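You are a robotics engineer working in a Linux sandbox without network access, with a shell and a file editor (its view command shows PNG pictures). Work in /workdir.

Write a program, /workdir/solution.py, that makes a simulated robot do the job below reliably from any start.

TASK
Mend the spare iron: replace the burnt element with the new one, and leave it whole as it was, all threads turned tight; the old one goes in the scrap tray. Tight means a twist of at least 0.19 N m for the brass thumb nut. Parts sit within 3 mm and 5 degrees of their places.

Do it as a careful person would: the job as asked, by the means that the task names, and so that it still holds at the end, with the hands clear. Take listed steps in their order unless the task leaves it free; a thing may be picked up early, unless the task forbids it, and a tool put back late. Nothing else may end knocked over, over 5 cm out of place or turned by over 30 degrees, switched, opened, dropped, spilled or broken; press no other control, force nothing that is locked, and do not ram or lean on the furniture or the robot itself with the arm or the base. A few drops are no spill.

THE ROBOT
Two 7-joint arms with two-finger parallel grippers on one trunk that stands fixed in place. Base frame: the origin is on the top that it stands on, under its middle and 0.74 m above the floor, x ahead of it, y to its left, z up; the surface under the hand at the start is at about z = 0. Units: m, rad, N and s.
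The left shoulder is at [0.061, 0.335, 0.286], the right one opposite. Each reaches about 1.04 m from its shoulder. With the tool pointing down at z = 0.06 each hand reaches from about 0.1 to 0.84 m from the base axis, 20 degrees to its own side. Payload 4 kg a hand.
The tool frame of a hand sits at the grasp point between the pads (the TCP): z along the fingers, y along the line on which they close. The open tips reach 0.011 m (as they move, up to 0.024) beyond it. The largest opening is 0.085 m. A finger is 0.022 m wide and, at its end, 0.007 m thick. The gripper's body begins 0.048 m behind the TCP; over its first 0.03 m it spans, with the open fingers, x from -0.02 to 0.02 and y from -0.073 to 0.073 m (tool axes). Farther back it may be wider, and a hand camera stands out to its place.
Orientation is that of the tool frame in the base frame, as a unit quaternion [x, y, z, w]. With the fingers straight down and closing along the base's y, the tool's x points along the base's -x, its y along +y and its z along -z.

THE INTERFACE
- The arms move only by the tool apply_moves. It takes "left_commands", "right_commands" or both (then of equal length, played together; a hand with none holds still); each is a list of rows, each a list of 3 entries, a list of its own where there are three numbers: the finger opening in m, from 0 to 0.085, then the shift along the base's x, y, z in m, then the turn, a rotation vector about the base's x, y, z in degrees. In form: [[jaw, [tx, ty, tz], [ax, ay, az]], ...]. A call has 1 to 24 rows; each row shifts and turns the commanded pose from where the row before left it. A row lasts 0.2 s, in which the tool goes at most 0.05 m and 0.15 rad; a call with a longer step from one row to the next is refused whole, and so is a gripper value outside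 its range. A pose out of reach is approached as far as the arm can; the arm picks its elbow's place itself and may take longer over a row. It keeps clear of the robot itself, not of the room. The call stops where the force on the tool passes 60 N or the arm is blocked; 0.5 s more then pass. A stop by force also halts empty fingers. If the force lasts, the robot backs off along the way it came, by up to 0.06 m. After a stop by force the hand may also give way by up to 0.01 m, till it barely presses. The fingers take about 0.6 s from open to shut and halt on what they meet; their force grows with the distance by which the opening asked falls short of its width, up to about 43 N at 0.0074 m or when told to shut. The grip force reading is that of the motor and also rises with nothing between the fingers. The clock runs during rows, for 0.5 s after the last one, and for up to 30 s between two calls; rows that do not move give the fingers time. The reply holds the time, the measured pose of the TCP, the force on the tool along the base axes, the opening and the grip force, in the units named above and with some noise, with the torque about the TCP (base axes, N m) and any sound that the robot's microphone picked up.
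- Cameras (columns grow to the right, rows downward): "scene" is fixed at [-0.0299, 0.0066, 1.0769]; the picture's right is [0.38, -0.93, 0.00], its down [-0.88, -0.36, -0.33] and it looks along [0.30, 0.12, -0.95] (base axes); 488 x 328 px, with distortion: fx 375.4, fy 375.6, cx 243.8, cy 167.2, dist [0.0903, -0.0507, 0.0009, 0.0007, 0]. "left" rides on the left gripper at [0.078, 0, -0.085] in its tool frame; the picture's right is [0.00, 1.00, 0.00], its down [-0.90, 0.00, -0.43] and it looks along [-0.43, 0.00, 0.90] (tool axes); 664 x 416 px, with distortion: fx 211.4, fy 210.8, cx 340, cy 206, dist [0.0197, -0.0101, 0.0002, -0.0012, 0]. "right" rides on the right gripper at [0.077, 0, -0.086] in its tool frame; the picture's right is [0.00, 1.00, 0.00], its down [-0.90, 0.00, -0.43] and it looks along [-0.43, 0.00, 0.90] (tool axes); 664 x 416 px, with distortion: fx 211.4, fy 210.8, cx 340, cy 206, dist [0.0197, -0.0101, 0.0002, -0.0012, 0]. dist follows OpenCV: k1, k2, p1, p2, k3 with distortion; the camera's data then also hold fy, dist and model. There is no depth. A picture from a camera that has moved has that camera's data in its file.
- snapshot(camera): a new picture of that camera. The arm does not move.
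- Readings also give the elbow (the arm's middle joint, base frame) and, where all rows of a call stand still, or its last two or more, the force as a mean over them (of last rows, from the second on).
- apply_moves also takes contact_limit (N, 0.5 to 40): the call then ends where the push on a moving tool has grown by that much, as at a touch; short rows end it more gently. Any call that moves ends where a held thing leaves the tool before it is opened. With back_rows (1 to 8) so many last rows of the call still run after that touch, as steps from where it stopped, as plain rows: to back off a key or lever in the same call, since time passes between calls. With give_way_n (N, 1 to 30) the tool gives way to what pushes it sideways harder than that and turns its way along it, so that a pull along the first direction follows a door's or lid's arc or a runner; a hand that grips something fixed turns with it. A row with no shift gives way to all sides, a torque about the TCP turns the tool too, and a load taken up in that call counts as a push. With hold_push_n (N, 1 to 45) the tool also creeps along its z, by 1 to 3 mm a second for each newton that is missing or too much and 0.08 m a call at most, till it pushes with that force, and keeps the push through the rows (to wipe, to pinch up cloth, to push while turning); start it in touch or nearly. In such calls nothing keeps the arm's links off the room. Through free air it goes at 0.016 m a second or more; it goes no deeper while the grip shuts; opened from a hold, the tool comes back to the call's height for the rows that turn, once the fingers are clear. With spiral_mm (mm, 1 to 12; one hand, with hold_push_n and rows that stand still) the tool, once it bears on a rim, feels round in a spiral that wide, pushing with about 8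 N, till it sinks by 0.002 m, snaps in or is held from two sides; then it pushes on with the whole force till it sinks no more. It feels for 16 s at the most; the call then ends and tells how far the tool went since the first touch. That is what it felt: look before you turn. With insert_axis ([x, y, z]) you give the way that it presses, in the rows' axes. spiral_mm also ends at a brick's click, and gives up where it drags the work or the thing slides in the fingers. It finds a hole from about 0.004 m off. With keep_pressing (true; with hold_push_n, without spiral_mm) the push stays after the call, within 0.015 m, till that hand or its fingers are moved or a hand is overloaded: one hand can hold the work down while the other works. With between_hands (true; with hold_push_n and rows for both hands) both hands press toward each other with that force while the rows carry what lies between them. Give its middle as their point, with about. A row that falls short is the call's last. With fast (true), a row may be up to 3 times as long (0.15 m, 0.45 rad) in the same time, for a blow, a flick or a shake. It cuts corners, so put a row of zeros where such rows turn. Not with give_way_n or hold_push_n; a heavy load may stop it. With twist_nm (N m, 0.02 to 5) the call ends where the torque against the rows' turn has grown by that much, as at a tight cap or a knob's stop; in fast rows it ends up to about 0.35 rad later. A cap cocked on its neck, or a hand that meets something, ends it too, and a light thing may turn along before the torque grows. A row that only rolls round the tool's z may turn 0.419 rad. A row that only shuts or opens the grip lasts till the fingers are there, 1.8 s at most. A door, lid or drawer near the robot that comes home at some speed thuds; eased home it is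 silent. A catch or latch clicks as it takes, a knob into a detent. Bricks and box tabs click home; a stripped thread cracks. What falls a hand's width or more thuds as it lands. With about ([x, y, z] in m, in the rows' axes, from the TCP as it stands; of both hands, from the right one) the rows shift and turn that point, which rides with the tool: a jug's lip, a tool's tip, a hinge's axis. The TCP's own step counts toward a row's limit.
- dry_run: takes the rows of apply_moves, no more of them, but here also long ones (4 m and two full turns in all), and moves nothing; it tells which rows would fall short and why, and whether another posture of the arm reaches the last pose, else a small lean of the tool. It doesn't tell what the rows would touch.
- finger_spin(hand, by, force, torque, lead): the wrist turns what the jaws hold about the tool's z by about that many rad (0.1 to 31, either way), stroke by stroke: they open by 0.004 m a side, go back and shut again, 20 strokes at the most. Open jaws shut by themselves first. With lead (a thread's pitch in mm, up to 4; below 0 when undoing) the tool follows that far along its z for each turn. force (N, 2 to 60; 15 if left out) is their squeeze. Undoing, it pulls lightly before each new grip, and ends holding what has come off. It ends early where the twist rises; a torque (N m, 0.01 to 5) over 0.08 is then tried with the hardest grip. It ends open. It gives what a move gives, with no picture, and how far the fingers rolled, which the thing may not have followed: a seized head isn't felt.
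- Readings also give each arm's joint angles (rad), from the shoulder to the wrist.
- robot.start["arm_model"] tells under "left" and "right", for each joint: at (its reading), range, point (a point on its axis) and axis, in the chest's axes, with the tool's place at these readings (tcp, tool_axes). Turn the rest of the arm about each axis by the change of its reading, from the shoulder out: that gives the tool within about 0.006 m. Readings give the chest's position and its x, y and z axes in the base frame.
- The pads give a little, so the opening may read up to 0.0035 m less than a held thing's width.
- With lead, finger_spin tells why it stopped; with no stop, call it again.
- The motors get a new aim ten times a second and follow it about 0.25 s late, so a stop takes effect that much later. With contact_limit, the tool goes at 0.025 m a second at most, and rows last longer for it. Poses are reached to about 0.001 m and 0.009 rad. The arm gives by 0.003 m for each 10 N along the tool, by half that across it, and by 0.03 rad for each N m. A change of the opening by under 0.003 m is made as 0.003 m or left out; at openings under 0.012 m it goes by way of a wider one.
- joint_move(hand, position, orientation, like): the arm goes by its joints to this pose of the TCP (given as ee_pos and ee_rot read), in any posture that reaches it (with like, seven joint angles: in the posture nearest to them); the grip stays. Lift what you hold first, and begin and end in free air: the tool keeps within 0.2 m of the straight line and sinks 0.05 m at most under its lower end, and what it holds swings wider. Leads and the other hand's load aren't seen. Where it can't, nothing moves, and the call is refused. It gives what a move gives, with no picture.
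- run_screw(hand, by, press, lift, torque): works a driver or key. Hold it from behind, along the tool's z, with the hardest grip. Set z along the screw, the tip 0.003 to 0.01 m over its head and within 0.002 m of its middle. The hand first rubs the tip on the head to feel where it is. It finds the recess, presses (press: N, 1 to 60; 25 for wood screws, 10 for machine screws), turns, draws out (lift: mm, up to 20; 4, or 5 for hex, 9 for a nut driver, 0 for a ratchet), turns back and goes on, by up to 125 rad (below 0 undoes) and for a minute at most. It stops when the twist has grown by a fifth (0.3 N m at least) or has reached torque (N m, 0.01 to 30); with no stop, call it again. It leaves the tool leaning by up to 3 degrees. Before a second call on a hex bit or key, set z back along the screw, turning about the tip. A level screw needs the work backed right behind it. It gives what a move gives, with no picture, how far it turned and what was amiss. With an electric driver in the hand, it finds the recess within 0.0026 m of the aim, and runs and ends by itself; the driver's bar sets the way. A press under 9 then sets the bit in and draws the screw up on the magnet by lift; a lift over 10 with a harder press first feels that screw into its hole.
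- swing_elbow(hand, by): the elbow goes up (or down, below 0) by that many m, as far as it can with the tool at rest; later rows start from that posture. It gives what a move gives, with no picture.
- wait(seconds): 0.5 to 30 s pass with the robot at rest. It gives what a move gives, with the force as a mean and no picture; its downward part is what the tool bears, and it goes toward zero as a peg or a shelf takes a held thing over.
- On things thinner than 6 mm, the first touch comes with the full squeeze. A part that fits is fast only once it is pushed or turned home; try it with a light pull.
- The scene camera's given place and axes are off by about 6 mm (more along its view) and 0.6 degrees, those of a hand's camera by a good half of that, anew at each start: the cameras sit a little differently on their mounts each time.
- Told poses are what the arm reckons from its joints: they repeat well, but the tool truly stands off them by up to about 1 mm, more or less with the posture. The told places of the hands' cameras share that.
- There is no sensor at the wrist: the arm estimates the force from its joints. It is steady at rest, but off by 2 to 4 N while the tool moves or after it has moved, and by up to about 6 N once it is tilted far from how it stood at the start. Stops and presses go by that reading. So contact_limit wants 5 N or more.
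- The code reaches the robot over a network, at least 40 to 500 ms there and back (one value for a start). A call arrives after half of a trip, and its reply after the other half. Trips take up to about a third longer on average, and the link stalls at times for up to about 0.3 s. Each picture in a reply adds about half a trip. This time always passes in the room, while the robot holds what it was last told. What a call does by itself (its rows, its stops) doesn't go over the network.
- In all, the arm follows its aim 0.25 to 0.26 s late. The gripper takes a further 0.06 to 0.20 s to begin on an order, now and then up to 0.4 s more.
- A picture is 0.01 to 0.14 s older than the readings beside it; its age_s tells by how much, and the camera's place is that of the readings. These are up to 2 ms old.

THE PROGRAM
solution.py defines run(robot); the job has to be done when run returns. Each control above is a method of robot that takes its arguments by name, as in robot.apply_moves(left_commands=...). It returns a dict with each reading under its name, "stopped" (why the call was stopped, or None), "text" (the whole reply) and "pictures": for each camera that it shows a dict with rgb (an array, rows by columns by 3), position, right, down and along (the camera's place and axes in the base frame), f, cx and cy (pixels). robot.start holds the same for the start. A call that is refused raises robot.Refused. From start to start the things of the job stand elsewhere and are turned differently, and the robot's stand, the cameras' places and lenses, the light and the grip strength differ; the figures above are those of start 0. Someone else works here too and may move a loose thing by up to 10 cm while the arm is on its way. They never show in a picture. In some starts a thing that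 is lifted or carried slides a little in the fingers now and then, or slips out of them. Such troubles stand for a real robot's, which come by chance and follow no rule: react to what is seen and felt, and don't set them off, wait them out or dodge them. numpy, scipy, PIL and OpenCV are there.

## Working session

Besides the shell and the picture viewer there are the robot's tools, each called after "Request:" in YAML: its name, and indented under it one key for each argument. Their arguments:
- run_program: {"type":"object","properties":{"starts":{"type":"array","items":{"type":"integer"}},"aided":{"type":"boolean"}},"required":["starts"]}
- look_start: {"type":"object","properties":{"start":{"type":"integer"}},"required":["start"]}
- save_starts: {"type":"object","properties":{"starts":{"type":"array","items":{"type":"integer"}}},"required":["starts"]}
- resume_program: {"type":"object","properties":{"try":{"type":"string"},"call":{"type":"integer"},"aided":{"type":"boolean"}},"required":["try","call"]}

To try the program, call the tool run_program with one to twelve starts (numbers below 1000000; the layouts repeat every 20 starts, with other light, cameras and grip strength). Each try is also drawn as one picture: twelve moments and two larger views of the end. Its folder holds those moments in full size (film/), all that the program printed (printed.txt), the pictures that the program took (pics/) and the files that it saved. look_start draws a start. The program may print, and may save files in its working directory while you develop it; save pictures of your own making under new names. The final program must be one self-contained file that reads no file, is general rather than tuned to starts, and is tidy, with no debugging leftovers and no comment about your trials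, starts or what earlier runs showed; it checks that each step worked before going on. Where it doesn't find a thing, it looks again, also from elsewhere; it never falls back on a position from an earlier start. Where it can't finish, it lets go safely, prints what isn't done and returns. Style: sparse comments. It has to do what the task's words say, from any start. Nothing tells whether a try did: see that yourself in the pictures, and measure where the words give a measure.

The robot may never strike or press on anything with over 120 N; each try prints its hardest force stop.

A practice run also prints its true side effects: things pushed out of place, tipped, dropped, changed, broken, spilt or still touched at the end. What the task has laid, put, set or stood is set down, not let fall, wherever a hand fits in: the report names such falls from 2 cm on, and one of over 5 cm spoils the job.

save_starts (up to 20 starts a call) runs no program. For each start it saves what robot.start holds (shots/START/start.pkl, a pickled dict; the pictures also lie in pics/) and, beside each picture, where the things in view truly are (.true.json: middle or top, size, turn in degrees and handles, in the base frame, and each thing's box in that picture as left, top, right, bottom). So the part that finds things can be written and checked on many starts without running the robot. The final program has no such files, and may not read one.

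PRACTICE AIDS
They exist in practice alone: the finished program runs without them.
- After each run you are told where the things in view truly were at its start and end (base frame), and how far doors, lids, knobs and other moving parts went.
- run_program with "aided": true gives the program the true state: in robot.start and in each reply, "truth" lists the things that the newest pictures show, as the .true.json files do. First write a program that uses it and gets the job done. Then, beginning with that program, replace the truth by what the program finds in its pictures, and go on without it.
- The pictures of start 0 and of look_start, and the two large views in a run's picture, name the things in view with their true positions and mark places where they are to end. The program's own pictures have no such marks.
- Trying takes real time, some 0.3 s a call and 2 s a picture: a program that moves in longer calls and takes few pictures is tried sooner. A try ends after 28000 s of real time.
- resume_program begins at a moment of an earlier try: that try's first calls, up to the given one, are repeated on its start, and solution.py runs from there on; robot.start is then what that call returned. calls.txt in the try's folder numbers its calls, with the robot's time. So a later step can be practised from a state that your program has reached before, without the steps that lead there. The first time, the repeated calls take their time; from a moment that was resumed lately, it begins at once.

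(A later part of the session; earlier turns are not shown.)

```bash
cd /workdir && cat src/f_bench.py
```

```text
# ---------------------------------------------------------------- the bench

LOOKOUTS = [(0.35, 0.33), (0.35, -0.33), (0.33, 0.1), (0.33, -0.1), (0.26, -0.6), (0.26, 0.6)]
MAP_MIDDLE, MAP_REACH, MAP_STEP = np.array([0.3, 0.0, 0.0]), 0.7, 0.002
DETOURS = CHANCE.normal(size=(300, 2, 4)) * np.linspace(0, [[0.1, 0.1, 0, 90]] * 2, 300)
NUT_GRIPS = list(nut_grips())


def cell(points):
    """The rows and columns of points in the table's map."""
    index = ((np.asarray(points)[..., :2] - MAP_MIDDLE[:2] + MAP_REACH) / MAP_STEP).round().astype(int)
    index = index.clip(0, round(2 * MAP_REACH / MAP_STEP))
    return index[..., 1], index[..., 0]


def paint(image, points, value):
    cv2.fillConvexPoly(image, cv2.convexHull(np.stack(cell(points)[::-1], 1).astype(np.int32)), value)


def distances(image):
    return cv2.distanceTransform(image.astype(np.uint8), cv2.DIST_L2, 5) * MAP_STEP


def apart(part, a, b):
    """The farthest that a point of the part lies between two poses."""
    if part in NUTS:
        return np.linalg.norm(a.p - b.p)
    return np.linalg.norm(a.at(part.footprint) - b.at(part.footprint), axis=1).max()


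class Bench:
    """Knows where things are, and moves them."""

    def __init__(self, robot):
        self.arms = [Arm(robot, 'left'), Arm(robot, 'right')]
        self.busy = None
        self.lost = None
        self.where = {}
        self.iron = None
        self.table = np.ones((cell([9, 9])[0] + 1,) * 2, np.uint8)

    def use(self, arm):
        other, self.busy = self.busy, arm
        if other not in (None, arm):
            self.travel(other, hand_at([0.26, other.sign * 0.66, 0.24], other.sign * 60 - 180))
        return arm

    def heights(self, held=None, margin=0.0):
        """A map of how high things stand. What is neither table nor known is taken to rise steeply."""
        image = np.minimum(0.3, 3 * distances(1 - self.table))
        image[:, :cell(MAP_MIDDLE + 0.1)[1]] = 0
        bodies = [body for part, pose in self.where.items() if part is not held for body in part.at(pose)]
        bodies += [base * [1, 1, 0] + prism(circle(0, 0, 60), 0, 400) for base in [UP] + [a.shoulder for a in self.arms]]
        if self.iron:
            bodies += [self.iron.at(body) for body in SOLE_BODIES]
        for body in sorted(bodies, key=lambda body: body[:, 2].max()):
            paint(image, body, body[:, 2].max())
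        return cv2.dilate(image, disc(margin / MAP_STEP))

    def travel(self, arm, target):
        """Takes the hand and its load over everything to the target; a load stays as low as is safe."""
        if near(arm.aim.at_height(0), target.at_height(0), 0.02, 20):
            return arm.go(target)
        if arm.contorted() and not arm.load:
            arm.straighten()
        corners, levels = HAND_CORNERS, [TRAVEL_HEIGHT]
        if arm.load:
            corners = np.vstack([corners, arm.hold.at(arm.load.spots)])
            levels = max(-(corners @ end.R[2]).min() for end in (arm.aim, target)) + np.array([0.085, 0.12, 0.15])
        heights = self.heights(arm.load, 0.025)
        best = np.inf, None, None
        for k, level in sorted(itertools.product(range(len(DETOURS)), levels), key=lambda way: way[0] + 2500 * way[1]):
            places, turns = arm.route(target, level, DETOURS[k])
            points = places[:, None] + corners @ turns.inv().as_matrix()
            depth = (heights[cell(points)] + 0.012 - points[..., 2]).clip(0).max(1).sum()
            if depth < 0.9 * best[0]:
                best = depth, places, turns
            if depth < 0.01:
                break
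        path = [arm.aim] + rows_along(*best[1:])
        arm.glide([pose for a, b in zip(path, path[1:]) for pose in line(a, b)])
        arm.raise_elbow()
        if not near(arm.pose, target, 0.002, 1.5):
            arm.go(target)

    def lookouts(self, point):
        """Views of the table from over a point, then from one place after another."""
        for x, y in [point[:2], *sorted(LOOKOUTS, key=lambda spot: np.hypot(*(point[:2] - spot)))]:
            arm = self.use(min(self.arms, key=lambda arm: abs(y - arm.shoulder[1]) - 0.3 * (arm is self.busy)))
            arm.grip(WIDE_OPEN)
            self.travel(arm, arm.eased(hand_at([np.clip(x, 0.2, 0.36), y, 0.2], 180)))
            yield arm.look()

    def handiest(self, *points):
        """The arm that works best at all these points."""
        return max(self.arms, key=lambda arm: 0.05 * (arm is self.busy) + arm.comfort(
            *(arm.rolled(point + height * UP, 0) for point in points for height in (TIPS, 0.08))))

    def look_round(self, point, height):
        """Views of a point from three sides, from this height over it or as much more as keeps the hand clear."""
        arm, views = self.use(self.handiest(point)), []
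        arm.grip(WIDE_OPEN)
        heights = self.heights(margin=0.02)
        for roll in (-115, 0, 115):
            hand = arm.eased(arm.rolled(point + height * UP, roll))
            points = hand.at(hand_points(WIDE_OPEN))
            self.travel(arm, hand.moved(np.clip(heights[cell(points)] + 0.015 - points[:, 2], 0, 0.12).max() * UP))
            views.append(arm.look())
        return views

    def survey(self):
        views = {}
        for arm in self.arms:
            arm.unfold()
            views[arm] = [arm.look()]
        self.busy = self.arms[0]
        seen = [view for own in views.values() for view in own]
        more = self.lookouts(MAP_MIDDLE)
        while not (found := candidates(seen, MAT, 0, MAP_MIDDLE, 0.35, range(0, 180, 4))):
            seen.append(next(more, None))
            if seen[-1] is None:
                raise Trouble('the mat is nowhere to be seen')
        self.where = {MAT: found[0][0]}
        for arm in self.arms[::-1]:
            self.calibrate(self.use(arm), views[arm])
        self.iron = self.iron_on(self.where[MAT], views[self.busy][1:], COVER.shape, COVER.seat)
        if self.iron is None:
            raise Trouble('the iron is not on its mat')
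        for part in (BURNT, PLATE, COVER, *NUTS):
            self.where[part] = self.home(part)
        seen = [view for own in views.values() for view in own]
        for part in (TRAY, NEW):
            if not self.pick_out(part, seen):
                self.search(part)
        self.map_table(seen)

    def calibrate(self, arm, views):
        for _ in range(3):
            mat = self.where[MAT]
            for shift, yaw, tilt in (((0, -0.02, 0.18), -90, 0), ((0.05, 0, 0.19), 180, 20), ((0, 0.03, 0.18), 95, 0)):
                self.travel(arm, arm.eased(hand_at(mat.p + shift, yaw, tilt)))
                views.append(arm.look())
            found = candidates(views[-3:], MAT, 0, mat.p, 0.15, range(0, 180, 2))
            if found:
                mount, self.where[MAT], met = calibrate(views, found[0][0])
                if met > 120:
                    arm.mount = mount
                    return
            del views[1:]
        raise Trouble(f'the {arm.side} camera does not make out the mat')

    @staticmethod
    def iron_on(mat, views, shape, z):
        best = max((settle(views, shape, mat @ Pose([0, 0, 0], yaw=yaw) @ Pose([-0.103, 0, z]), FLAT) for yaw in (0, 180)),
                   key=lambda result: result[1])
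        return best[0].level(SOLE_TOP) if best[1] > 0.45 else None

    def find_iron(self):
        shape, z = (COVER.shape, COVER.seat) if self.on_iron(COVER) else (SOLE, SOLE_TOP)
        for view in self.lookouts(self.iron.at(COVER.middle)):
            result = settle([view], shape, self.iron.at_height(z), FLAT)
            if not sure(result):
                turns = Rotation.from_rotvec(np.outer(CHANCE.normal(self.iron.yaw, 15, 20000), UP), degrees=True)
                middles = self.iron.at_height(z).at(COVER.middle + CHANCE.uniform(-0.11, 0.11, (20000, 3)) * [1, 1, 0])
                results = rummage([view], shape, middles - turns.apply(COVER.middle), turns, FLAT)
                result = max(results, key=lambda result: result[1] * min(result[2], 0.4))
            if sure(result):
                mat = self.where[MAT]
                self.move_iron(result[0])
                if self.refit(MAT, [view]) is None:
                    self.where[MAT] = mat
                return
        raise Trouble('the iron is nowhere to be seen')

    def move_iron(self, pose):
        """Brings the iron's pose up to date, and with it that of all that is on it."""
        pose = pose.level(SOLE_TOP)
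        for part in [part for part in self.where if part is MAT or part is not TRAY and self.on_iron(part)]:
            self.where[part] = pose @ self.iron.inv() @ self.where[part]
        self.iron = pose

    def home(self, part):
        """The part's place on the iron."""
        hole = HOLES[NUTS.index(part)] if part in NUTS else HOLES[0]
        return (self.iron @ Pose(hole)).at_height(part.seat)

    def on_iron(self, part):
        return apart(part, self.where[part], self.home(part)) < 0.012 and self.where[part].tilt < 20

    def hide(self, views, parts):
        bodies = [body for part in parts for body in part.at(self.where[part], 0.008)]
        return [view.without(bodies) for view in views]

    def map_table(self, views):
        """Marks where the table is, bare or under the known things."""
        bare = colour_map(self.hide(views, self.where), 'bare', 0, MAP_MIDDLE, MAP_REACH, MAP_STEP)[0]
        table = (bare > 0.1).astype(np.uint8)
        for part, pose in self.where.items():
            paint(table, part.at(pose, 0.015)[0], 1)
        table = cv2.morphologyEx(cv2.medianBlur(table, 5), cv2.MORPH_OPEN, disc(0.015 / MAP_STEP))
        regions = cv2.connectedComponents(table)[1]
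        self.table = (regions == regions[cell(self.where[MAT].p)]).astype(np.uint8)

    def pick_out(self, part, views):
        """Looks for the part lying flat, all over these views."""
        def clarity(view):
            points = pose.at(part.shape.points)
            return view.shows(view.project(points)).mean() ** 2 / np.linalg.norm(points.mean(0) - view.camera.p)

        others = [other for other in self.where if other not in (part, MAT) and (other is not TRAY or part is not BURNT)]
        yaws = range(0, 180 if part is TRAY else 360, 4)
        results = []
        for pose, score in candidates(self.hide(views, others), part, 0, MAP_MIDDLE, 0.6, yaws):
            view = max(views, key=clarity)
            result = self.match(part, [view], pose) if score > 0.35 else (pose, 0, 0)
            if sure(result) and result[2] > 0.35 and not self.mistaken(part, result[0], view):
                results.append((score + result[1], result[0]))
                if score + result[1] > 1.4:
                    break
        if results:
            self.where[part] = max(results, key=lambda result: result[0])[1]
        return bool(results)

    def make_out(self, part, views):
        """Looks for a large part round its last place, leaning in any way on what is there."""
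        def rise(places, turns, heights):
            points = places[:, None] + part.border @ turns.inv().as_matrix()
            return np.quantile(heights[cell(points)] - points[..., 2], 0.97, axis=1)

        outer, last, count = self.heights(part), self.where[part], 40000
        inner = cv2.erode(outer, disc(4))
        angles = CHANCE.uniform(-1, 1, (count, 3)) * [0, 45, 80] * CHANCE.random((count, 1)) ** 0.5
        angles[:, 0] = CHANCE.normal(last.yaw, 12, count)
        turns = Rotation.from_euler('ZYX', angles, degrees=True)
        places = last.at(part.middle) + CHANCE.normal(0, 0.025, (count, 3)) - turns.apply(part.middle)
        for k, heights in enumerate((inner, outer)):
            places[k::2, 2] += rise(places[k::2], turns[k::2], heights)
        places[:, 2] += CHANCE.uniform(-0.15, 0.045, count).clip(0)
        results = [result for result in rummage(views, part.shape, places, turns, FALLEN)
                   if rise(result[0].p[None], Rotation.from_matrix(result[0].R[None]), inner) < 0.005]
        result = self.match(part, views, max(results, key=lambda result: result[1])[0]) if results else (None, 0, 0)
        if sure(result, 0.52):
            self.where[part] = result[0]
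        return sure(result, 0.52)

    def spot_nut(self, nut, views):
        """Takes a close look at whatever brass these views show."""
        heights, found, tried = self.heights(nut), [], []
        for view in self.hide(views, [other for other in NUTS if other is not nut]):
            for z in (0.005, nut.seat):
                found += [(score, pose.p) for pose, score in candidates([view], nut, z, MAP_MIDDLE, 0.6, [0])
                          if self.table[cell(pose.p)] and (heights[cell(pose.p)] > 0.04) == (z > 0.04)]
        for _, point in sorted(found, key=lambda entry: -entry[0]):
            if len(tried) < 3 and all(np.linalg.norm(point - other) > 0.02 for other in tried):
                tried.append(point)
                if self.inspect(nut, self.look_round(point, 0.08), point):
                    return True
        return False

    def inspect(self, nut, views, point):
        """Works out where exactly a nut lies near the point, and which way up."""
        tilts = CHANCE.choice([0, 90, 90, 180], 12000) + CHANCE.normal(0, 25, 12000) * (CHANCE.random(12000) < 0.4)
        turns = Rotation.from_euler('ZY', np.transpose([CHANCE.uniform(0, 360, 12000), tilts]), degrees=True)
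        places = point + NUT_HEAD + CHANCE.normal(0, 0.007, (12000, 3)) - turns.apply(NUT_HEAD)
        pose = max(rummage(views, nut.shape, places, turns, TUMBLED), key=lambda result: result[1])[0]
        attitude = 90 * round(pose.tilt / 90)
        turn = rot_z(azimuth(pose.R[:, 2])) @ rot_y(attitude if abs(pose.tilt - attitude) < 12 else pose.tilt)
        result = self.match(nut, views, Pose(pose.at(NUT_HEAD), turn) @ Pose(-NUT_HEAD))
        if sure(result):
            self.where[nut] = result[0]
        return sure(result)

    @staticmethod
    def mistaken(part, pose, view):
        """Whether what lies there has the colour of the other element."""
        if part not in (BURNT, NEW):
            return False
        scorched = colour_map([view], 'scorched', pose.p[2], pose.at(part.middle), 0.025, 0.002)[0].mean()
        return scorched < -0.5 if part is BURNT else scorched > 0.5

    def search(self, part):
        """Looks for the part round its last place, then all over the table."""
        point = self.where[part].at(part.middle) * [1, 1, 0] if part in self.where else MAP_MIDDLE
        fresh, views, lookouts = self.look_round(point, 0.2), [], self.lookouts(point)
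        if part in self.where and part not in (TRAY, *NUTS) and self.make_out(part, fresh):
            return
        while fresh:
            views += fresh
            if self.spot_nut(part, fresh) if part in NUTS else self.pick_out(part, views):
                return
            fresh = list(itertools.islice(lookouts, 1))
        raise Trouble(f'the {part.name} is nowhere to be seen')

    def free_spot(self, arm, wish, *grips):
        """The place nearest to the wish where the load has room, and so has the hand in this grip and these others."""
        part = arm.load
        heights, low = self.heights(part, 0.012), distances((self.heights(part) < 0.001) & (self.table > 0))
        ticks = np.arange(-0.5, 0.5, 0.005)
        shifts = np.array([(x, y, 0) for x in ticks for y in ticks if abs(x) < 0.3])
        shifts = shifts[np.argsort(np.linalg.norm(shifts, axis=1))]
        for turn in (0, 45, -45, 90, -90, 135, -135, 180):
            place = Pose(wish.at(part.middle), yaw=turn) @ Pose(-wish.at(part.middle)) @ wish
            hands = [place @ grip for grip in (arm.hold.inv(), *grips)]
            points = np.vstack([hand.at(hand_points(arm.girth + 0.022)) for hand in hands])
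            room = shifts[low[cell(place.at(part.spots) + shifts[:, None])].min(1) > 0.015]
            for shift in room[np.all(heights[cell(points + room[:, None])] <= (points[:, 2] - 0.01).clip(0), 1)]:
                if arm.comfort(*(hand.moved(shift + z * UP) for hand in hands for z in (0, 0.06))) > 0.4:
                    return place.moved(shift)
        raise Trouble(f'there is no room for the {part.name}')

    def plan(self, part, targets, turns=(0,), tilts=(0,)):
        """The arm, grip and target that make the easiest way from where the part lies, and whether that way is open."""
        def merit(arm, turn, tilt, target):
            grip = grip_on(part, turn, tilt)
            ends = [pose @ grip for pose in (self.where[part], target)]
            comfort = arm.comfort(*ends, *(end.moved(0.055 * UP) for end in ends))
            points = ends[0].at(hand_points(part.girth(grip) + 0.022))
            room = min(0, np.min(points[:, 2] + 0.005 - heights[cell(points)]))
            ease = min(comfort, 0.5) + 0.1 * comfort - 0.012 * abs(tilt) - 0.02 * bool(turn) + 0.03 * (arm is self.busy)
            return comfort > 0.05, room, ease

        heights = self.heights(part, 0.008)
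        best = max(itertools.product(self.arms, turns, tilts, targets), key=lambda option: merit(*option))
        return best[0], grip_on(part, *best[1:3]), best[3], merit(*best)[:2] == (True, 0)

    def plan_nut(self, nut, handy):
        """The arm and grip, with room for the fingers, that best let the nut be stood upright."""
        def merit(option):
            grip, worth, arm = option
            hand = self.where[nut] @ grip
            points = hand.at(hand_points(nut.girth(grip) + 0.012))
            clash = sum(cost * np.any(heights[cell(points)] + 0.0025 > points[:, 2]) for heights, cost in maps)
            return (worth - clash + 4 * min(0.4, arm.comfort(hand, hand.moved(0.055 * UP))) + 0.3 * (arm is handy)
                    + hand.tilt / 600 - abs(arm.roll(hand)) / 2000)

        maps = [(self.heights(nut, margin), cost) for margin, cost in ((0, 6), (0.002, 1.8), (0.006, 0.15))]
        grips = [(Pose(STILL, turn) @ grip, worth) for turn in map(rot_z, range(0, 360, 15)) for grip, worth in NUT_GRIPS]
        grip, _, arm = max(((grip, worth, arm) for grip, worth in grips if (self.where[nut] @ grip).tilt > 148
                            for arm in self.arms), key=merit)
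        return arm, grip

    @staticmethod
    def match(part, views, pose):
        """Fits the part as it was, or else as leaning otherwise. Returns what fit does."""
        if part in NUTS:
            return settle(views, part.shape, pose, UPRIGHT)
        if part is COVER:
            views = [view.without([pose.at(COVER_BAR)]) for view in views]
        result = settle(views, part.shape, pose, LEVEL)
        if 0.25 < result[1] < 0.7:
            loose = settle(views, part.shape, pose, LOOSE)
            result = loose if loose[1] > result[1] + 0.12 else result
        pose = result[0] if result[0].tilt > 2 else result[0].level(result[0].at(part.grip * [1, 1, 0])[2])
        return pose, *result[1:]

    def refit(self, part, views):
        """Brings the part's pose up to date. Returns how far it has moved, or None if it is not there."""
        before = self.where[part]
        result = self.match(part, views, before)
        moved = apart(part, before, result[0])
        if not sure(result):
            return 0.0 if sure(result, 0.42) and moved < 0.002 else None
        self.where[part] = result[0]
        return moved

    def take(self, arm, part, grip):
        """Grips the part. Returns False if it has turned up somewhere else instead."""
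        self.use(arm).grip(part.girth(grip) + (0.012 if part in NUTS else 0.022))
        for distance in (0.05, 0.0):
            for _ in range(3):
                target = self.where[part] @ grip @ Pose([0, 0, -distance])
                if distance:
                    self.travel(arm, target)
                elif arm.feel(target) > 0.003:
                    arm.back_off(0.05)
                    self.lost = part
                    raise Trouble(f'something is in the way of the {part.name}')
                moved = self.refit(part, [arm.look()])
                if moved is None or moved > 0.008:
                    arm.back_off(0.05 - distance)
                    if moved is None or part in NUTS:
                        self.search(part)
                    return False
                if moved < 0.004 if distance else near(arm.pose, self.where[part] @ grip, 0.0015, 1):
                    break
        arm.grip(0)
        if abs(arm.width - part.girth(grip)) > 0.004:
            arm.grip(part.girth(grip) + 0.012)
            arm.back_off(0.05)
            self.lost = part
            raise Trouble(f'the fingers missed the {part.name}')
        arm.load, arm.hold, arm.girth = part, grip.inv(), arm.width
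        return True

    def check_hold(self, arm):
        """Measures how the part sits in the fingers. Returns its pose."""
        arm.check_load()
        part, view = arm.load, arm.look()
        if part in NUTS:
            spread = (2, 2, 2, 0.5, 0.5, 0.01)
        else:
            spread = (3, 2, 2, 3 if part is COVER else 0.1, 3, 1)
            view = view.without(self.where[MAT].at(bar) for bar in MAT_RIM)
        result = None, 0, 0
        for slide in np.array([0, 1, 2, 3, -1]) * (0.003 if part in NUTS else 0.007):
            if result[1] < 0.72:
                other = settle([view], part.held, (arm.pose @ arm.hold).moved(-slide * UP), spread, 0.003)
                result = other if other[1] > result[1] + 0.03 else result
        if not sure(result):
            raise Trouble(f'the {part.name} is not where the fingers should hold it')
        arm.hold = arm.pose.inv() @ result[0]
        self.where[part] = result[0]
        return result[0]

    def clearing(self, arm):
        """How far the load has to rise to clear the studs, or else what it lies on."""
        body = arm.load.at(arm.pose @ arm.hold)[0]
        by_studs = np.linalg.norm((self.iron.at(HOLES)[:, None] - body)[..., :2], axis=2).min() < 0.05
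        return (STUD_TOP + 0.015 if by_studs else 0.04) - body[:, 2].min()

    def lift(self, arm):
        part, start, height = arm.load, arm.aim, max(0.018, self.clearing(arm))
        covers = part is PLATE and self.on_iron(part)
        if arm.feel(start.moved(0.015 * UP), 20) > 0.003:
            self.put_back(arm, start)
            raise Trouble(f'the {part.name} is stuck')
        if covers and self.element_clings(arm):
            self.put_back(arm, start)
            raise Trouble(f'the element clings to the {part.name}')
        arm.rise(height - 0.015, 0.008)
        self.check_hold(arm)

    def element_clings(self, arm):
        """Whether the element's block, seen through the plate's window, has come up with the plate."""
        view, plate = arm.look(), arm.pose @ arm.hold
        stayed, followed = (fit([view], BLOCK, plate.at_height(z), (1, 1, 1, 0.01, 0.01, 0.01), (4, 3, 2, 2))[1]
                            for z in (SOLE_TOP, plate.p[2] - 0.003))
        return followed > max(stayed + 0.1, 0.6)

    def put_back(self, arm, start):
        arm.feel(start)
        self.release(arm)

    def release(self, arm):
        part, arm.load = arm.load, None
        self.where[part] = arm.pose @ arm.hold
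        arm.grip(arm.width + (0.008 if part in NUTS else 0.014))
        arm.back_off(0.05)

    def carry(self, arm, target, height):
        """Brings the load to this height over the target pose and measures the hold there."""
        self.travel(arm, self.hand_for(arm, target, height))
        self.check_hold(arm)

    @staticmethod
    def hand_for(arm, target, height=0.0):
        return (target @ arm.hold.inv()).moved(height * UP)

    def set_down(self, arm, target):
        part = arm.load
        self.carry(arm, target, 0.04)
        arm.go(self.hand_for(arm, target, 0.037))
        short = arm.feel(self.hand_for(arm, target, -0.001))
        if short > 0.005 and (self.check_hold(arm).at(part.middle) - target.at(part.middle))[2] > 0.004:
            paint(self.table, part.at(target)[0], 0)
            raise Trouble(f'something lies where the {part.name} was to go')
        self.release(arm)
        self.where[part] = target
        if target.tilt > 20 or arm.pose.tilt < 140 or self.refit(part, [arm.look()]) is None:
            self.search(part)
```

```bash
cd /workdir && cat src/g_job.py; cat dev/tail.py; cat dev/lib.py
```

```text
# ---------------------------------------------------------------- the job

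STROKE = 270
TILTS = range(-20, 31, 5)
TRIAL_SHIFTS = [(0, 0), (0, 0), (0, 1), (0, -1), (1, 0), (-1, 0), (1, 1), (-1, -1), (1, -1), (-1, 1)]


class Job(Bench):
    def steps(self):
        return [('look over the bench', self.survey, ()),
                *((f'take the {nut.name} off', self.unscrew, (nut,)) for nut in NUTS),
                *((f'take the {part.name} off', self.take_off, (part,)) for part in (COVER, PLATE)),
                ('put the burnt element in the scrap tray', self.scrap, ()),
                *((f'fit the {part.name}', self.put_on, (part,)) for part in (NEW, PLATE, COVER)),
                *((f'screw the {nut.name} on tight', self.screw_on, (nut,)) for nut in NUTS)]

    def aside(self, part):
        """Where the part had best wait: the nuts on the mat beside the nose, the large parts behind the iron."""
        if part not in NUTS:
            return (self.iron @ Pose([*{COVER: (-0.125, 0.15), PLATE: (0.135, 0.145)}.get(part, (0.3, 0)), 0])).level(0)
        other = self.where[NUTS[part is NUTS[0]]]
        spots = [(self.iron @ Pose([0.228, y, 0])).level(MAT_TOP) for y in (0.05, -0.05)]
        return max(spots, key=lambda spot: min(0.07, gap(spot, other)[0]))

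    def fetch(self, part, targets):
        """Picks the part up in a way that suits one of the targets. Returns the arm and that target."""
        ways = ((0, 180), TILTS) if part in (BURNT, NEW) else ()
        for _ in range(6):
            arm, grip, target, direct = self.plan(part, targets, *ways)
            if not direct:
                turns = (0, 90, 180, 270) if part in (BURNT, NEW) else (0, 180)
                arm, grip, _, _ = self.plan(part, [self.where[part]], turns, TILTS)
                if arm.comfort(self.where[part] @ grip) < 0.05:
                    raise Trouble(f'the {part.name} is out of reach')
            if self.take(arm, part, grip):
                self.lift(arm)
                if direct:
                    return arm, target
                self.put_aside(arm)
        raise Trouble(f'the {part.name} could not be picked up')

    def put_aside(self, arm):
        """Sets the load down out of the way; a nut comes to lie as upright as the grip allows."""
        part, grips = arm.load, []
        wish = self.aside(part)
        if part in NUTS:
            rest = resting(part, arm.hold)[0]
            if rest.tilt < 20 and (rest @ arm.hold.inv()).tilt > 170:
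                return self.set_down(arm, Pose(wish.p, yaw=(hand_at(wish.p, 180) @ arm.hold).yaw))
            if rest.tilt > 20:
                next_hand = hand_at(rest.at(NUT_HEAD), azimuth(-rest.R[:, 2] + [MM, 0, 0]), -30) @ Pose([0, 0, -TIPS])
                grips.append(rest.inv() @ next_hand)
            wish = Pose([0.42, wish.p[1], 0], yaw=180) @ rest.moved(-rest.p * [1, 1, 0])
        self.set_down(arm, self.free_spot(arm, wish, *grips))

    def take_off(self, part):
        arm, _ = self.fetch(part, [self.aside(part)])
        self.put_aside(arm)

    @staticmethod
    def look_past(arm):
        return arm.look().without(arm.load.at(arm.pose @ arm.hold, 0.004))

    def scrap(self):
        def places():
            return [self.where[TRAY].at_height(TRAY_FLOOR) @ Pose([0, 0, 0], yaw=yaw) @ Pose(-BURNT.middle)
                    for yaw in (0, 180)]

        if self.refit(TRAY, [next(self.lookouts(self.where[TRAY].p))]) is None:
            self.search(TRAY)
        arm, target = self.fetch(BURNT, places())
        self.travel(arm, self.hand_for(arm, target, 0.05))
        view = self.look_past(arm)
        if self.refit(TRAY, [view]) is None:
            self.travel(arm, arm.eased(arm.aim.at_height(TRAVEL_HEIGHT).moved([0.08, 0, 0])))
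            if not self.pick_out(TRAY, [view, self.look_past(arm)]):
                raise Trouble('the scrap tray has gone')
        self.set_down(arm, min(places(), key=lambda place: gap(place, target)[1]))
        inside = self.where[TRAY].inv().at(self.where[BURNT].at(BURNT.footprint))
        if np.any(abs(inside).max(0) > (0.132, 0.0695, 0.01)):
            raise Trouble('the burnt element does not lie flat in the tray')

    def sight_iron(self, arm):
        """Measures the soleplate from either side, past the load."""
        hand = self.hand_for(arm, self.iron.at_height(STUD_TOP + 0.018))
        self.travel(arm, hand)
        views = []
        for side in (-1, 1):
            arm.go(arm.eased(hand.moved(self.iron.R @ [0, side * 0.065, 0])))
            views.append(self.look_past(arm))
        arm.go(hand)
        pose, met, shown = settle(views, SOLE, self.iron, LEVEL)
        if met < 0.55 or shown < 0.12:
            raise Trouble('the soleplate is not where it was')
        self.move_iron(pose)

    def put_on(self, part):
        arm, _ = self.fetch(part, [self.home(part)])
        self.sight_iron(arm)
        place = self.iron
        for ledge, shift in ((STUD_TOP, 0.0012), (SHANK_TOP, 0.0007)):
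            place = self.get_past(arm, place.at_height(ledge - part.entry), shift)
        if arm.feel(self.hand_for(arm, place.at_height(part.seat), -0.001), 12) > 0.004:
            raise Trouble(f'the {part.name} does not go down')
        self.release(arm)
        view = arm.look()
        self.where[part] = self.home(part)
        moved = self.refit(part, [view])
        if moved is None or moved > 0.003 or part is not COVER and not sure(fit([view], SOLE, self.iron, LEVEL)):
            self.lost = part
            raise Trouble(f'the {part.name} does not sit in its place')

    def get_past(self, arm, ledge, shift):
        """Lowers the load past a ledge of both studs, trying a little to each side if it catches. Returns where it fits."""
        caught = np.array([True, True])
        self.check_hold(arm)
        for along, across in TRIAL_SHIFTS:
            heel, nose = shift * across * caught
            target = ledge @ Pose([shift * along, heel, 0], yaw=np.degrees((nose - heel) / HOLES[1, 0]))
            arm.go(self.hand_for(arm, target, 0.006), 0.005)
            self.check_hold(arm)
            arm.go(self.hand_for(arm, target, 0.003))
            arm.feel(self.hand_for(arm, target, -0.007), 6)
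            caught = self.check_hold(arm).at(HOLES)[:, 2] > ledge.p[2] - 0.0035
            if not caught.any():
                return target
        raise Trouble(f'the {arm.load.name} does not go onto the studs')

    def over_nut(self, arm, nut, roll, height=0.0):
        point = self.where[nut].p.clip([-1, -1, nut.seat], 1)
        return arm.rolled(point + (nut.grip[2] + TIPS + height) * UP, roll)

    def fit_nut(self, nut, views):
        result = settle(views, nut.shape, self.where[nut], UPRIGHT, 0.002)
        if result[1] < 0.45:
            raise Trouble(f'the {nut.name} is not on its stud')
        self.where[nut] = result[0]
        return result[0].p[2]

    def close_in(self, arm, nut, way):
        """Brings the open fingers round a nut on its stud."""
        self.use(arm).grip(NUT_WIDTH + 0.01)
        self.travel(arm, self.over_nut(arm, nut, -way * 40, 0.06))
        view = arm.look()
        arm.spin(-way * (STROKE / 2 - 40))
        self.fit_nut(nut, [view, arm.look()])
        arm.go(self.over_nut(arm, nut, -way * STROKE / 2, 0.02))
        if arm.feel(self.over_nut(arm, nut, -way * STROKE / 2)) > 0.003:
            arm.rise(0.05)
            raise Trouble(f'something is in the way of the {nut.name}')

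    def regrip(self, arm, nut, way):
        """Rolls the open hand back for a stroke. Returns the nut's height.

        The hand keeps its place unless the nut is well off it: following every reading would drag the iron along.
        """
        arm.grip(NUT_WIDTH + 0.007)
        back = -way * STROKE / 2 - arm.roll(arm.aim)
        if abs(back) > 15:
            arm.spin(back)
        height = self.fit_nut(nut, [arm.look()])
        shift = self.over_nut(arm, nut, 0).p - arm.aim.p
        shift[:2] *= np.hypot(*shift[:2]) > 0.0025
        if np.linalg.norm(shift) > 0.001:
            arm.go(arm.aim.moved(shift))
        return height

    def unscrew(self, nut):
        if not self.on_iron(nut):
            return self.put_aside(self.fetch_nut(nut))
        arm = self.handiest(self.home(nut).p, self.aside(nut).p)
        self.close_in(arm, nut, 1)
        first = height = self.regrip(arm, nut, 1)
        for count in range(20):
            arm.grip(0 if height < first + 0.001 else NUT_WIDTH - 0.003)
            arm.spin(STROKE)
            if (count >= 8 or first > THREAD_TOP - 0.0015) and self.comes_off(arm):
                break
            height = self.regrip(arm, nut, 1)
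        else:
            raise Trouble(f'the {nut.name} does not come off')
        arm.load, arm.hold, arm.girth = nut, grip_on(nut).inv(), arm.width
        self.lift(arm)
        self.put_aside(arm)

    @staticmethod
    def comes_off(arm):
        """Pulls lightly at the nut."""
        arm.grip(0)
        before, weight = arm.pose, arm.weigh()
        arm.rise(0.003)
        if weight - arm.weigh() < 4 and arm.pose.p[2] - before.p[2] > 0.002:
            return True
        arm.rise(-0.003)
        return False

    def fetch_nut(self, nut, for_stud=False):
        """Picks up a loose nut squarely, first turning it over or moving it into the open if need be."""
        for _ in range(8):
            handy = self.handiest(self.home(nut).p, self.aside(nut).p)
            arm, grip = self.plan_nut(nut, handy)
            ready = arm is handy and grip.tilt > 179 and np.hypot(*grip.p[:2]) < MM
            if ready and for_stud:
                self.sight_stud(self.use(arm), nut)
            if self.take(arm, nut, grip):
                self.lift(arm)
                if ready:
                    return arm
                self.put_aside(arm)
        raise Trouble(f'the {nut.name} could not be picked up')

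    def sight_stud(self, arm, nut):
        arm.grip(WIDE_OPEN)
        self.travel(arm, arm.eased(arm.rolled(self.home(nut).p, STROKE / 2).at_height(0.17)))
        if self.refit(COVER, [arm.look()]) is None:
            raise Trouble('the cover cannot be made out')
        self.move_iron(self.where[COVER])
        self.where[COVER] = self.home(COVER)

    def start_nut(self, arm, nut):
        """Sets the held nut on its stud."""
        stud = self.home(nut).p
        for _ in range(4):
            target = Pose([*stud[:2], STUD_TOP], yaw=(arm.rolled(stud, STROKE / 2) @ arm.hold).yaw)
            self.carry(arm, target, 0.03)
            arm.go(self.hand_for(arm, target, 0.004), 0.015)
            arm.feel(self.hand_for(arm, target.at_height(THREAD_TOP - 0.0005)), 6)
            if self.check_hold(arm).p[2] > THREAD_TOP + 0.002:
                arm.follow([arm.aim] * 2, hold_push_n=6, spiral_mm=3)
                arm.aim = arm.pose
            if self.check_hold(arm).p[2] < THREAD_TOP + 0.002:
                return
            arm.rise(0.02)
        raise Trouble(f'the {nut.name} does not go onto its stud')

    def screw_on(self, nut):
        if self.on_iron(nut):
            arm = self.handiest(self.home(nut).p)
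            self.close_in(arm, nut, -1)
        else:
            arm = self.fetch_nut(nut, for_stud=True)
            self.start_nut(arm, nut)
            arm.spin(-STROKE)
            pose = self.check_hold(arm)
            self.where[nut], arm.load = pose.level(pose.p[2]), None
        height = np.inf
        for count in range(24):
            last, height = height, self.regrip(arm, nut, -1)
            stalled = last - height < 0.0003
            if stalled and height < nut.seat + 0.003:
                if self.tighten(arm, nut):
                    arm.grip(NUT_WIDTH + 0.007)
                    return arm.back_off(0.05)
            else:
                arm.grip(NUT_WIDTH - 0.003)
                if stalled or not count:
                    arm.rise(-0.001)
                arm.spin(-STROKE)
        raise Trouble(f'the {nut.name} does not get tight')

    @staticmethod
    def tighten(arm, nut):
        """Turns the nut with the hardest grip. Returns whether it then resists the twist asked for."""
        arm.grip(0)
        arm.spin(-90)
        arm.grip(NUT_WIDTH + 0.007)
        stopped = arm.call('finger_spin', hand=arm.side, by=1.0, torque=0.22, lead=1)
        arm.jaw = arm.width
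        return 'rose' in (stopped or '')

    def free_hands(self):
        """Sets down whatever is held and takes the hand up."""
        arm = self.busy
        if arm is None:
            return
        if arm.load:
            try:
                arm.check_load()
                arm.rise(max(0.0, self.clearing(arm)), 0.008)
                self.put_aside(arm)
            except Trouble:
                self.give_up_load(arm)
        arm.grip(max(arm.jaw, min(arm.width + 0.008, WIDE_OPEN)))
        if arm.balks:
            arm.straighten()
        arm.rise(max(0.0, TRAVEL_HEIGHT - arm.aim.p[2]))

    def give_up_load(self, arm):
        """Notes where the load fell, or lowers one that cannot be made out until it touches and lets it go."""
        if arm.load and arm.width > 0.005:
            arm.girth, pose = arm.width, arm.pose @ arm.hold
            spot = self.free_spot(arm, pose.moved(-arm.load.at(pose)[0][:, 2].min() * UP))
            self.travel(arm, self.hand_for(arm, spot, 0.06))
            arm.feel(self.hand_for(arm, spot))
            self.lost = arm.load
            self.release(arm)
        elif arm.load:
            self.where[arm.load] = arm.pose @ arm.hold
            self.lost, arm.load = arm.load, None

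    def recover(self):
        self.free_hands()
        if self.lost:
            self.search(self.lost)
            self.lost = None
        elif self.iron:
            self.find_iron()


def attempt(job, name, step, arguments, tries=7):
    for arm in job.arms:
        arm.balks = 0
    for count in range(tries):
        try:
            if count:
                job.recover()
            step(*arguments)
            return True
        except Trouble as trouble:
            print(f'Trying to {name}: {trouble}.')
    return False


def run(robot):
    job = Job(robot)
    steps = job.steps()
    for index, (name, step, arguments) in enumerate(steps):
        if not attempt(job, name, step, arguments):
            print('Not done:', '; '.join(name for name, _, _ in steps[index:]))
            break
    else:
        print('The iron is mended.')
    attempt(job, 'take the hands away', job.free_hands, ())


# ======== development only
import pickle, sys, time, traceback, os
np.set_printoptions(suppress=True, linewidth=220, precision=4)
LOG = open('log.txt', 'w', buffering=1)
DEV = dict(calls=0, t=0.0, n=0, truth=None, depth=0, reply=None)
def log(*a): print('%4d %6.1f ' % (DEV['calls'], DEV['t']) + '  ' * DEV['depth'], *a, file=LOG)
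def ps(p):
    if isinstance(p, Pose): return '(%.1f %.1f %.1f y%.2f t%.2f)' % (*p.p * 1000, p.yaw, p.tilt)
    if isinstance(p, Part): return p.name
    if isinstance(p, Arm): return p.side
    if isinstance(p, View): return 'v%s' % p.n
    if isinstance(p, (list, tuple)): return '[' + ' '.join(ps(x) for x in p[:6]) + ']'
    if isinstance(p, (float, np.floating)): return '%.4f' % p
    if isinstance(p, Shape): return SHAPES.get(id(p), 'shape')
    return str(p)
PARTS = [MAT, TRAY, BURNT, NEW, PLATE, COVER, *NUTS]
SHAPES = {id(p.shape): p.name for p in PARTS}; SHAPES[id(COVER.held)] = 'cover held'; SHAPES[id(SOLE)] = 'sole'
class Proxy:
    def __init__(self, robot): self._r = robot; self.start = robot.start; self.Refused = robot.Refused
    def __getattr__(self, name):
        def call(**kw):
            DEV['calls'] += 1
            try: r = getattr(self._r, name)(**kw)
            except self.Refused as e: log('REFUSED', name, e); raise
            DEV['t'] = r.get('time', DEV['t']); DEV['truth'] = r.get('truth') or DEV['truth']; DEV['reply'] = r
            extra = [l for l in r.get('text', '').split('\n') if l and not l.startswith(('left_', 'right_', 'chest', 'time', 'pictures', 'truth')) and 'joints allow' not in l]
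            if name != 'snapshot' and (extra or name != 'apply_moves'): log('!!', name, {k: v for k, v in kw.items() if 'comm' not in k and k not in ('position', 'like', 'orientation')}, ' | '.join(extra)[:330])
            return r
        return call
_look = Arm.look
def look(self):
    picture = self.robot.snapshot(camera=self.side)['pictures'][self.side]
    v = View(picture, self.pose, self.width, self.mount); DEV['n'] += 1; v.n = DEV['n']
    pic = dict(picture); pic['rgb'] = cv2.imencode('.png', picture['rgb'])[1]
    pickle.dump(dict(pic=pic, p=self.pose.p, R=self.pose.R, w=self.width, q=self.joints, side=self.side, mount=self.mount, truth=DEV['truth']), open('v%03d.pkl' % v.n, 'wb'))
    log('look', v.n, self.side, ps(self.pose), 'w %.4f' % self.width, 'F', self.force.round(1))
    return v
Arm.look = look
def traced(owner, name, enter=True):
    f = getattr(owner, name) if owner else globals()[name]
    def g(*a, **k):
        args = ' '.join(ps(x) for x in (a[1:] if owner in (Bench, Job) else a))
        if enter: log(name, args)
        DEV['depth'] += 1
        try: r = f(*a, **k)
        finally: DEV['depth'] -= 1
        if not enter: log(name, args, '->', ps(r))
        return r
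    if owner: setattr(owner, name, g)
    else: globals()[name] = g
for n in 'calibrate search take lift release set_down find_iron look_round'.split(): traced(Bench, n)
for n in 'pick_out free_spot plan element_clings make_out spot_nut inspect plan_nut'.split(): traced(Bench, n, False)
for n in 'sight_iron get_past start_nut put_aside free_hands give_up_load'.split(): traced(Job, n)
traced(Arm, 'feel', False); traced(Arm, 'weigh', False); traced(None, 'calibrate', False)
_go, _spin, _travel = Arm.go, Arm.spin, Bench.travel
def go(self, target, step=0.04):
    _go(self, target, step); log('go', ps(target), 'err (%.1f %.1f %.1f a%.1f)' % (*(self.pose.p - target.p) * 1e3, gap(self.pose, target)[1]), 'F', self.force.round(0))
def spin(self, d):
    b = self.pose; _spin(self, d); log('spin %.0f' % d, 'got %.1f' % wrap(self.pose.yaw - b.yaw - d), 'drift', ((self.pose.p - b.p) * 1e3).round(1), 'F', self.force.round(0), 'T', DEV['reply'][self.side + '_ft_torque'], 'w', self.width)
_route, _rows_along, ROUTES = Arm.route, rows_along, []
def route(self, *a):
    r = _route(self, *a); ROUTES.append((a[1], r[0], self)); return r
def rows_along(places, turns):
    r = _rows_along(places, turns); k = [i for i, x in enumerate(ROUTES) if x[1] is places][0]; loc = sys._getframe(1).f_locals
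    if len(ROUTES) > 3 or ROUTES[k][2].load: log('route', ROUTES[k][2].side, '%.3f' % ROUTES[k][0], k, 'of', len(ROUTES), 'rows', len(r), 'cost %.3f' % loc['best'][0])
    del ROUTES[:]; return r
Arm.go, Arm.spin, Arm.route = go, spin, route
_settle = settle
def settle(views, shape, pose, spread, nudge=0.004):
    r = _settle(views, shape, pose, spread, nudge); d = pose.inv() @ r[0]
    log('settle', ps(views), ps(shape), ps(r[0]), 'd', (d.p * 1e3).round(1), np.degrees(rotvec(d.R)).round(2), 'met %.2f vis %.2f' % r[1:])
    FITS.append(([v.n for v in views], ps(shape), r[0].p, r[0].R, r[1], r[2])); pickle.dump(FITS, open('fits.pkl', 'wb'))
    return r
FITS = []
RNG = np.random.default_rng(0)
DROP = dict(left=None, count=0)
_lift, _follow = Bench.lift, Arm.follow
def lift(self, arm):
    DROP['left'] = None
    key = 'nut' if arm.load in NUTS else {BURNT: 'burnt', NEW: 'new', PLATE: 'plate', COVER: 'cover'}[arm.load]
    if DROP['count'] < DROPS.get('max', 3) and RNG.random() < DROPS.get(key, 0):
        DROP['left'] = RNG.uniform(0.02, 0.25 if key != 'nut' else 0.16); DROP['part'] = arm.load
    _lift(self, arm)
def follow(self, path, **options):
    if DROP['left'] is not None and self.load is DROP['part']:
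        poses = [self.aim] + path; way = np.cumsum([np.linalg.norm(b.p - a.p) for a, b in zip(poses, poses[1:])])
        if way[-1] > DROP['left']:
            k = int(np.argmax(way > DROP['left'])); DROP['left'] = None; DROP['count'] += 1
            _follow(self, path[:k + 1], **options)
            if self.load in NUTS and DROPS.get('tip'):
                back = self.aim; _follow(self, line(back, Pose(back.p + [0, 0, 0.01], back.R @ rot_y(-RNG.uniform(20, 60)))))
            log('DROP', self.load.name, ps(self.pose @ self.hold)); print('injected drop of', self.load.name, ps(self.pose @ self.hold))
            self.jaw = self.width + 0.01; _follow(self, [self.aim]); self.jaw = 0.0; _follow(self, [self.aim])
            return 'the held thing left the tool'
        DROP['left'] -= way[-1]
    return _follow(self, path, **options)
Bench.lift, Arm.follow = lift, follow
def state(job):
    P = lambda p: (p.p.tolist(), p.R.tolist())
    return dict(where={p.name: P(v) for p, v in job.where.items()}, iron=P(job.iron), table=cv2.imencode('.png', job.table)[1].tobytes(), busy=job.arms.index(job.busy), mounts=[a.mount.tolist() for a in job.arms], jaws=[a.jaw for a in job.arms], calls=DEV['calls'])
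_attempt = attempt
def attempt(job, name, step, arguments, tries=7):
    names = [s[0] for s in job.steps()]; k = names.index(name) if name in names else 99
    if k < FIRST or LAST < k < 99 or k in SKIP: return True
    if STATE and k == FIRST:
        P = lambda p: Pose(p[0], np.array(p[1]))
        job.where = {p: P(STATE['where'][p.name]) for p in PARTS if p.name in STATE['where']}; job.iron = P(STATE['iron'])
        job.table = cv2.imdecode(np.frombuffer(STATE['table'], np.uint8), 0); job.busy = job.arms[STATE['busy']]; DEV['calls'] = STATE['calls']
        for a, m, j in zip(job.arms, STATE['mounts'], STATE['jaws']): a.mount, a.jaw = np.array(m), j
    if job.iron is not None: pickle.dump(state(job), open('state%d.pkl' % k, 'wb'))
    log('=====', k, name)
    def logged(*a):
        try: step(*a)
        except Trouble as t: log('TROUBLE', t); raise
    ok = _attempt(job, name, logged, arguments, min(tries, TRIES))
    for t in DEV['truth'] or []:
        if 'foot_top_z' in t and 'leaflet' not in t['name']: log('   T', t['name'], t['centre'], t['yaw'], t['tilt'])
    if k == LAST or not ok: print('step', k, 'ok' if ok else 'FAILED', 't', DEV['t'], 'calls', DEV['calls'])
    return ok
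_run = run
def run(robot):
    global RNG
    p = Proxy(robot); RNG = np.random.default_rng(int(robot.start['pictures']['left']['rgb'].sum()) + DROPS.get('seed', 0) if 'left' in robot.start.get('pictures', {}) else 1)
    if STATE:
        p.start = dict(robot.start); p.start.update(robot.wait(seconds=0.5)); STATE['calls'] += 1
        p.start.setdefault('arm_model', ARM_MODEL)
    try: _run(p)
    except Exception: log(traceback.format_exc()); print(traceback.format_exc()[-900:])
import sys, glob, pickle, os
sys.path.insert(0, '/workdir/dev')
from tools import save, up, grid, load
for _f in sorted(glob.glob('/workdir/src/[a-g]_*.py')): exec(compile(open(_f).read(), _f, 'exec'))
np.set_printoptions(suppress=True, linewidth=200, precision=3)
def view(f, mount=None):
    d = load(f); pic = dict(d['pic'])
    if pic['rgb'].ndim < 3: pic['rgb'] = cv2.imdecode(pic['rgb'], 1)
    if mount is None: mount = d.get('mount', np.zeros(6))
    v = View(pic, Pose(d['p'], d['R']), d['w'], mount); v.truth = d.get('truth'); v.name = f; v.side = d.get('side'); v.mount = mount; return v
def rundir(run): return glob.glob(f'/workdir/runs/{run}*')[0]
def mounts_of(run):
    fs = sorted(glob.glob(rundir(run) + '/state*.pkl'))
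    return dict(zip(('left', 'right'), np.array(load(fs[-1])['mounts']))) if fs else {}
def W(run, n):
    f = f'{rundir(run)}/v{n:03d}.pkl'; return view(f, mounts_of(run).get(load(f)['side']))
def fits_of(run): return [(ns, name, Pose(p, R), met, vis) for ns, name, p, R, met, vis in load(rundir(run) + '/fits.pkl')]
def ps(p): return '(%.1f %.1f %.1f y%.2f t%.2f)' % (*p.p * 1000, p.yaw, p.tilt)
def draw(v, items=(), k=2, crop=None, mask=True, gam=1):
    im = up(v.rgb, k)
    if gam != 1: im = (255 * (im / 255.) ** gam).astype(np.uint8)
    if mask:
        cs, _ = cv2.findContours(up(v.mask, k), cv2.RETR_LIST, cv2.CHAIN_APPROX_SIMPLE); cv2.drawContours(im, cs, -1, (0, 255, 255), 1)
    for shape, pose in items:
        t = trace(v, shape, pose, 2); m = misses(v, shape, pose, t)
        for p, mm, w in zip(v.project(shape.seen_from(v, pose, t[0])[0]), m, t[3]):
            cv2.circle(im, tuple(int(round(c * 16)) for c in (p + .5) * k - .5), 14, (0, 255, 0) if abs(mm) < .7 and w > .3 else (255, 0, 0), -1, cv2.LINE_AA, 4)
    if crop: im = im[crop[1] * k:crop[3] * k, crop[0] * k:crop[2] * k]
    im = np.ascontiguousarray(im); cv2.putText(im, v.name[-28:], (4, 14), 0, 0.5, (255, 255, 0), 1)
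    return im
def tile(ims, cols, out='/workdir/v/a.png'):
    ims = list(ims)
    while len(ims) % cols: ims.append(ims[0] * 0)
    save(out, np.vstack([np.hstack(ims[i:i + cols]) for i in range(0, len(ims), cols)]))
def rect(v, pose, x0, x1, y0, y1, z, res=0.2, ticks=True, gam=0.8, side=False):
    a = np.arange(x0, x1, res) + res / 2; b = np.arange(y1, y0, -res) - res / 2
    X, Y = np.meshgrid(a, b)
    P = np.stack([X, np.full_like(X, z), Y] if side else [X, Y, np.full_like(X, z)], -1) * MM
    im = v.sample(v.rgb, v.project(pose.at(P)), cv2.INTER_CUBIC); im = (255 * (im / 255.) ** gam).astype(np.uint8)
    return grid(im, (x1 - x0) * MM, (y1 - y0) * MM, res * MM, (x0 + x1) / 2 * MM, (y0 + y1) / 2 * MM, 1, -1) if ticks else im
MOUNTS = pickle.load(open('/workdir/dev/mounts.pkl', 'rb'))
def V(run, name, key=None):
    f = glob.glob(f'/workdir/runs/{run}*/{name}.pkl')[0]
    return view(f, MOUNTS[key][0])
def tpose(v, name, back, z):
    t = [t for t in v.truth if name in t['name'] and 'foot_top_z' in t][0]
    return Pose([*t['centre'][:2], z], yaw=t['yaw']) @ Pose([-back * MM, 0, 0])
SH={p.name:p.shape for p in (MAT,TRAY,BURNT,NEW,PLATE,COVER,*NUTS)}; SH['cover held']=COVER.held; SH['sole']=SOLE
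def show(run,n,k=2,crop=None,**kw):
    f=[x for x in fits_of(run) if n in x[0]]
    return draw(W(run,n),[(SH[f[-1][1]],f[-1][2])] if f else [],k=k,crop=crop,**kw)
PARTS={p.name:p for p in (MAT,TRAY,BURNT,NEW,PLATE,COVER,*NUTS)}
def table_of(run,k=99):
    S=load(f'{rundir(run)}/state{k}.pkl'); t=cv2.imdecode(np.frombuffer(S['table'],np.uint8),0); im=np.dstack([t*200]*3).astype(np.uint8)
    for n,(p,R) in S['where'].items():
        cv2.polylines(im,[np.stack(cell(PARTS[n].at(Pose(p,np.array(R)))[0][:len(PARTS[n].footprint)])[::-1],1).astype(np.int32)],True,(255,0,0))
    for b in ([0,0],[.061,.335],[.061,-.335]): cv2.circle(im,[int(c) for c in cell(b)[::-1]],30,(0,128,255))
    return np.ascontiguousarray(im[:,150:520][::-1])
import json
def P(run, n, mounts, opening=0.085):
    """a picture of a final-build run"""
    f = glob.glob(f'/workdir/runs/{run}/pics/{n:03d}_*.png')[0]; pic = json.load(open(f[:-4] + '.json')); side = f[:-4].split('_')[-1]
    pic['rgb'] = cv2.imread(f)[..., ::-1].copy()
    u, _, vt = np.linalg.svd(np.array([pic[k] for k in ('right', 'down', 'along')], float).T)
    ref = W(mounts, 1 if side == 'left' else 2); tool = Pose(pic['position'], u @ vt) @ ref.told.inv() @ ref.tool
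    v = View(pic, tool, opening, mounts_of(mounts)[side]); v.name = f; v.side = side; return v
```

```bash
cd /workdir && cat dev/pv.py dev/pl.py; python dev/pl.py 028_start102 270 372; cat runs/028_start102/printed.txt
```

```text
"""pv.py RUN n1 n2 ...: tiles the program's own pictures by call number"""
import sys,glob,cv2,numpy as np,json
run=sys.argv[1]; ims=[]
for n in sys.argv[2:]:
    f=glob.glob(f'/workdir/runs/{run}/pics/{int(n):03d}_*.png')[0]; im=cv2.imread(f); j=json.load(open(f[:-4]+'.json'))
    cv2.putText(im,f.split('/')[-1][:-4]+' '+str([round(x*1000) for x in j['position']]),(4,14),0,0.5,(0,255,255),1); ims.append(im)
while len(ims)%3: ims.append(ims[0]*0)
cv2.imwrite('/workdir/v/a.png',np.vstack([np.hstack(ims[i:i+3]) for i in range(0,len(ims),3)]))
import glob,json,sys
for f in sorted(glob.glob(f'runs/{sys.argv[1]}/pics/*.json'),key=lambda f:int(f.split('/')[-1].split('_')[0])):
    j=json.load(open(f)); n,s=f.split('/')[-1][:-5].split('_')
    if int(sys.argv[2])<=int(n)<=int(sys.argv[3]): print(n+s[0],'%d,%d,%d'%tuple(round(x*1000) for x in j['position']),end=' | ')
print()
272r 364,-393,151 | 274r 357,-398,103 | 278r 357,-398,142 | 281r 164,30,187 | 283r 293,30,187 | 285r 229,30,187 | 287r 227,35,170 | 291r 227,35,156 | 292r 227,35,156 | 294r 227,35,155 | 301r 226,35,149 | 303r 227,35,155 | 308r 227,35,149 | 310r 227,35,154 | 315r 227,37,147 | 318r 227,38,150 | 323r 226,40,145 | 325r 227,39,148 | 330r 227,39,145 | 332r 227,40,147 | 337r 228,40,144 | 339r 227,40,146 | 344r 228,40,143 | 346r 227,40,146 | 352r 227,40,142 | 354r 226,40,145 | 359r 227,40,142 | 361r 228,41,144 | 366r 227,41,141 | 370r 328,-334,125 | 
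Trying to fit the new element: the new element does not go onto the studs.
The iron is mended.
```

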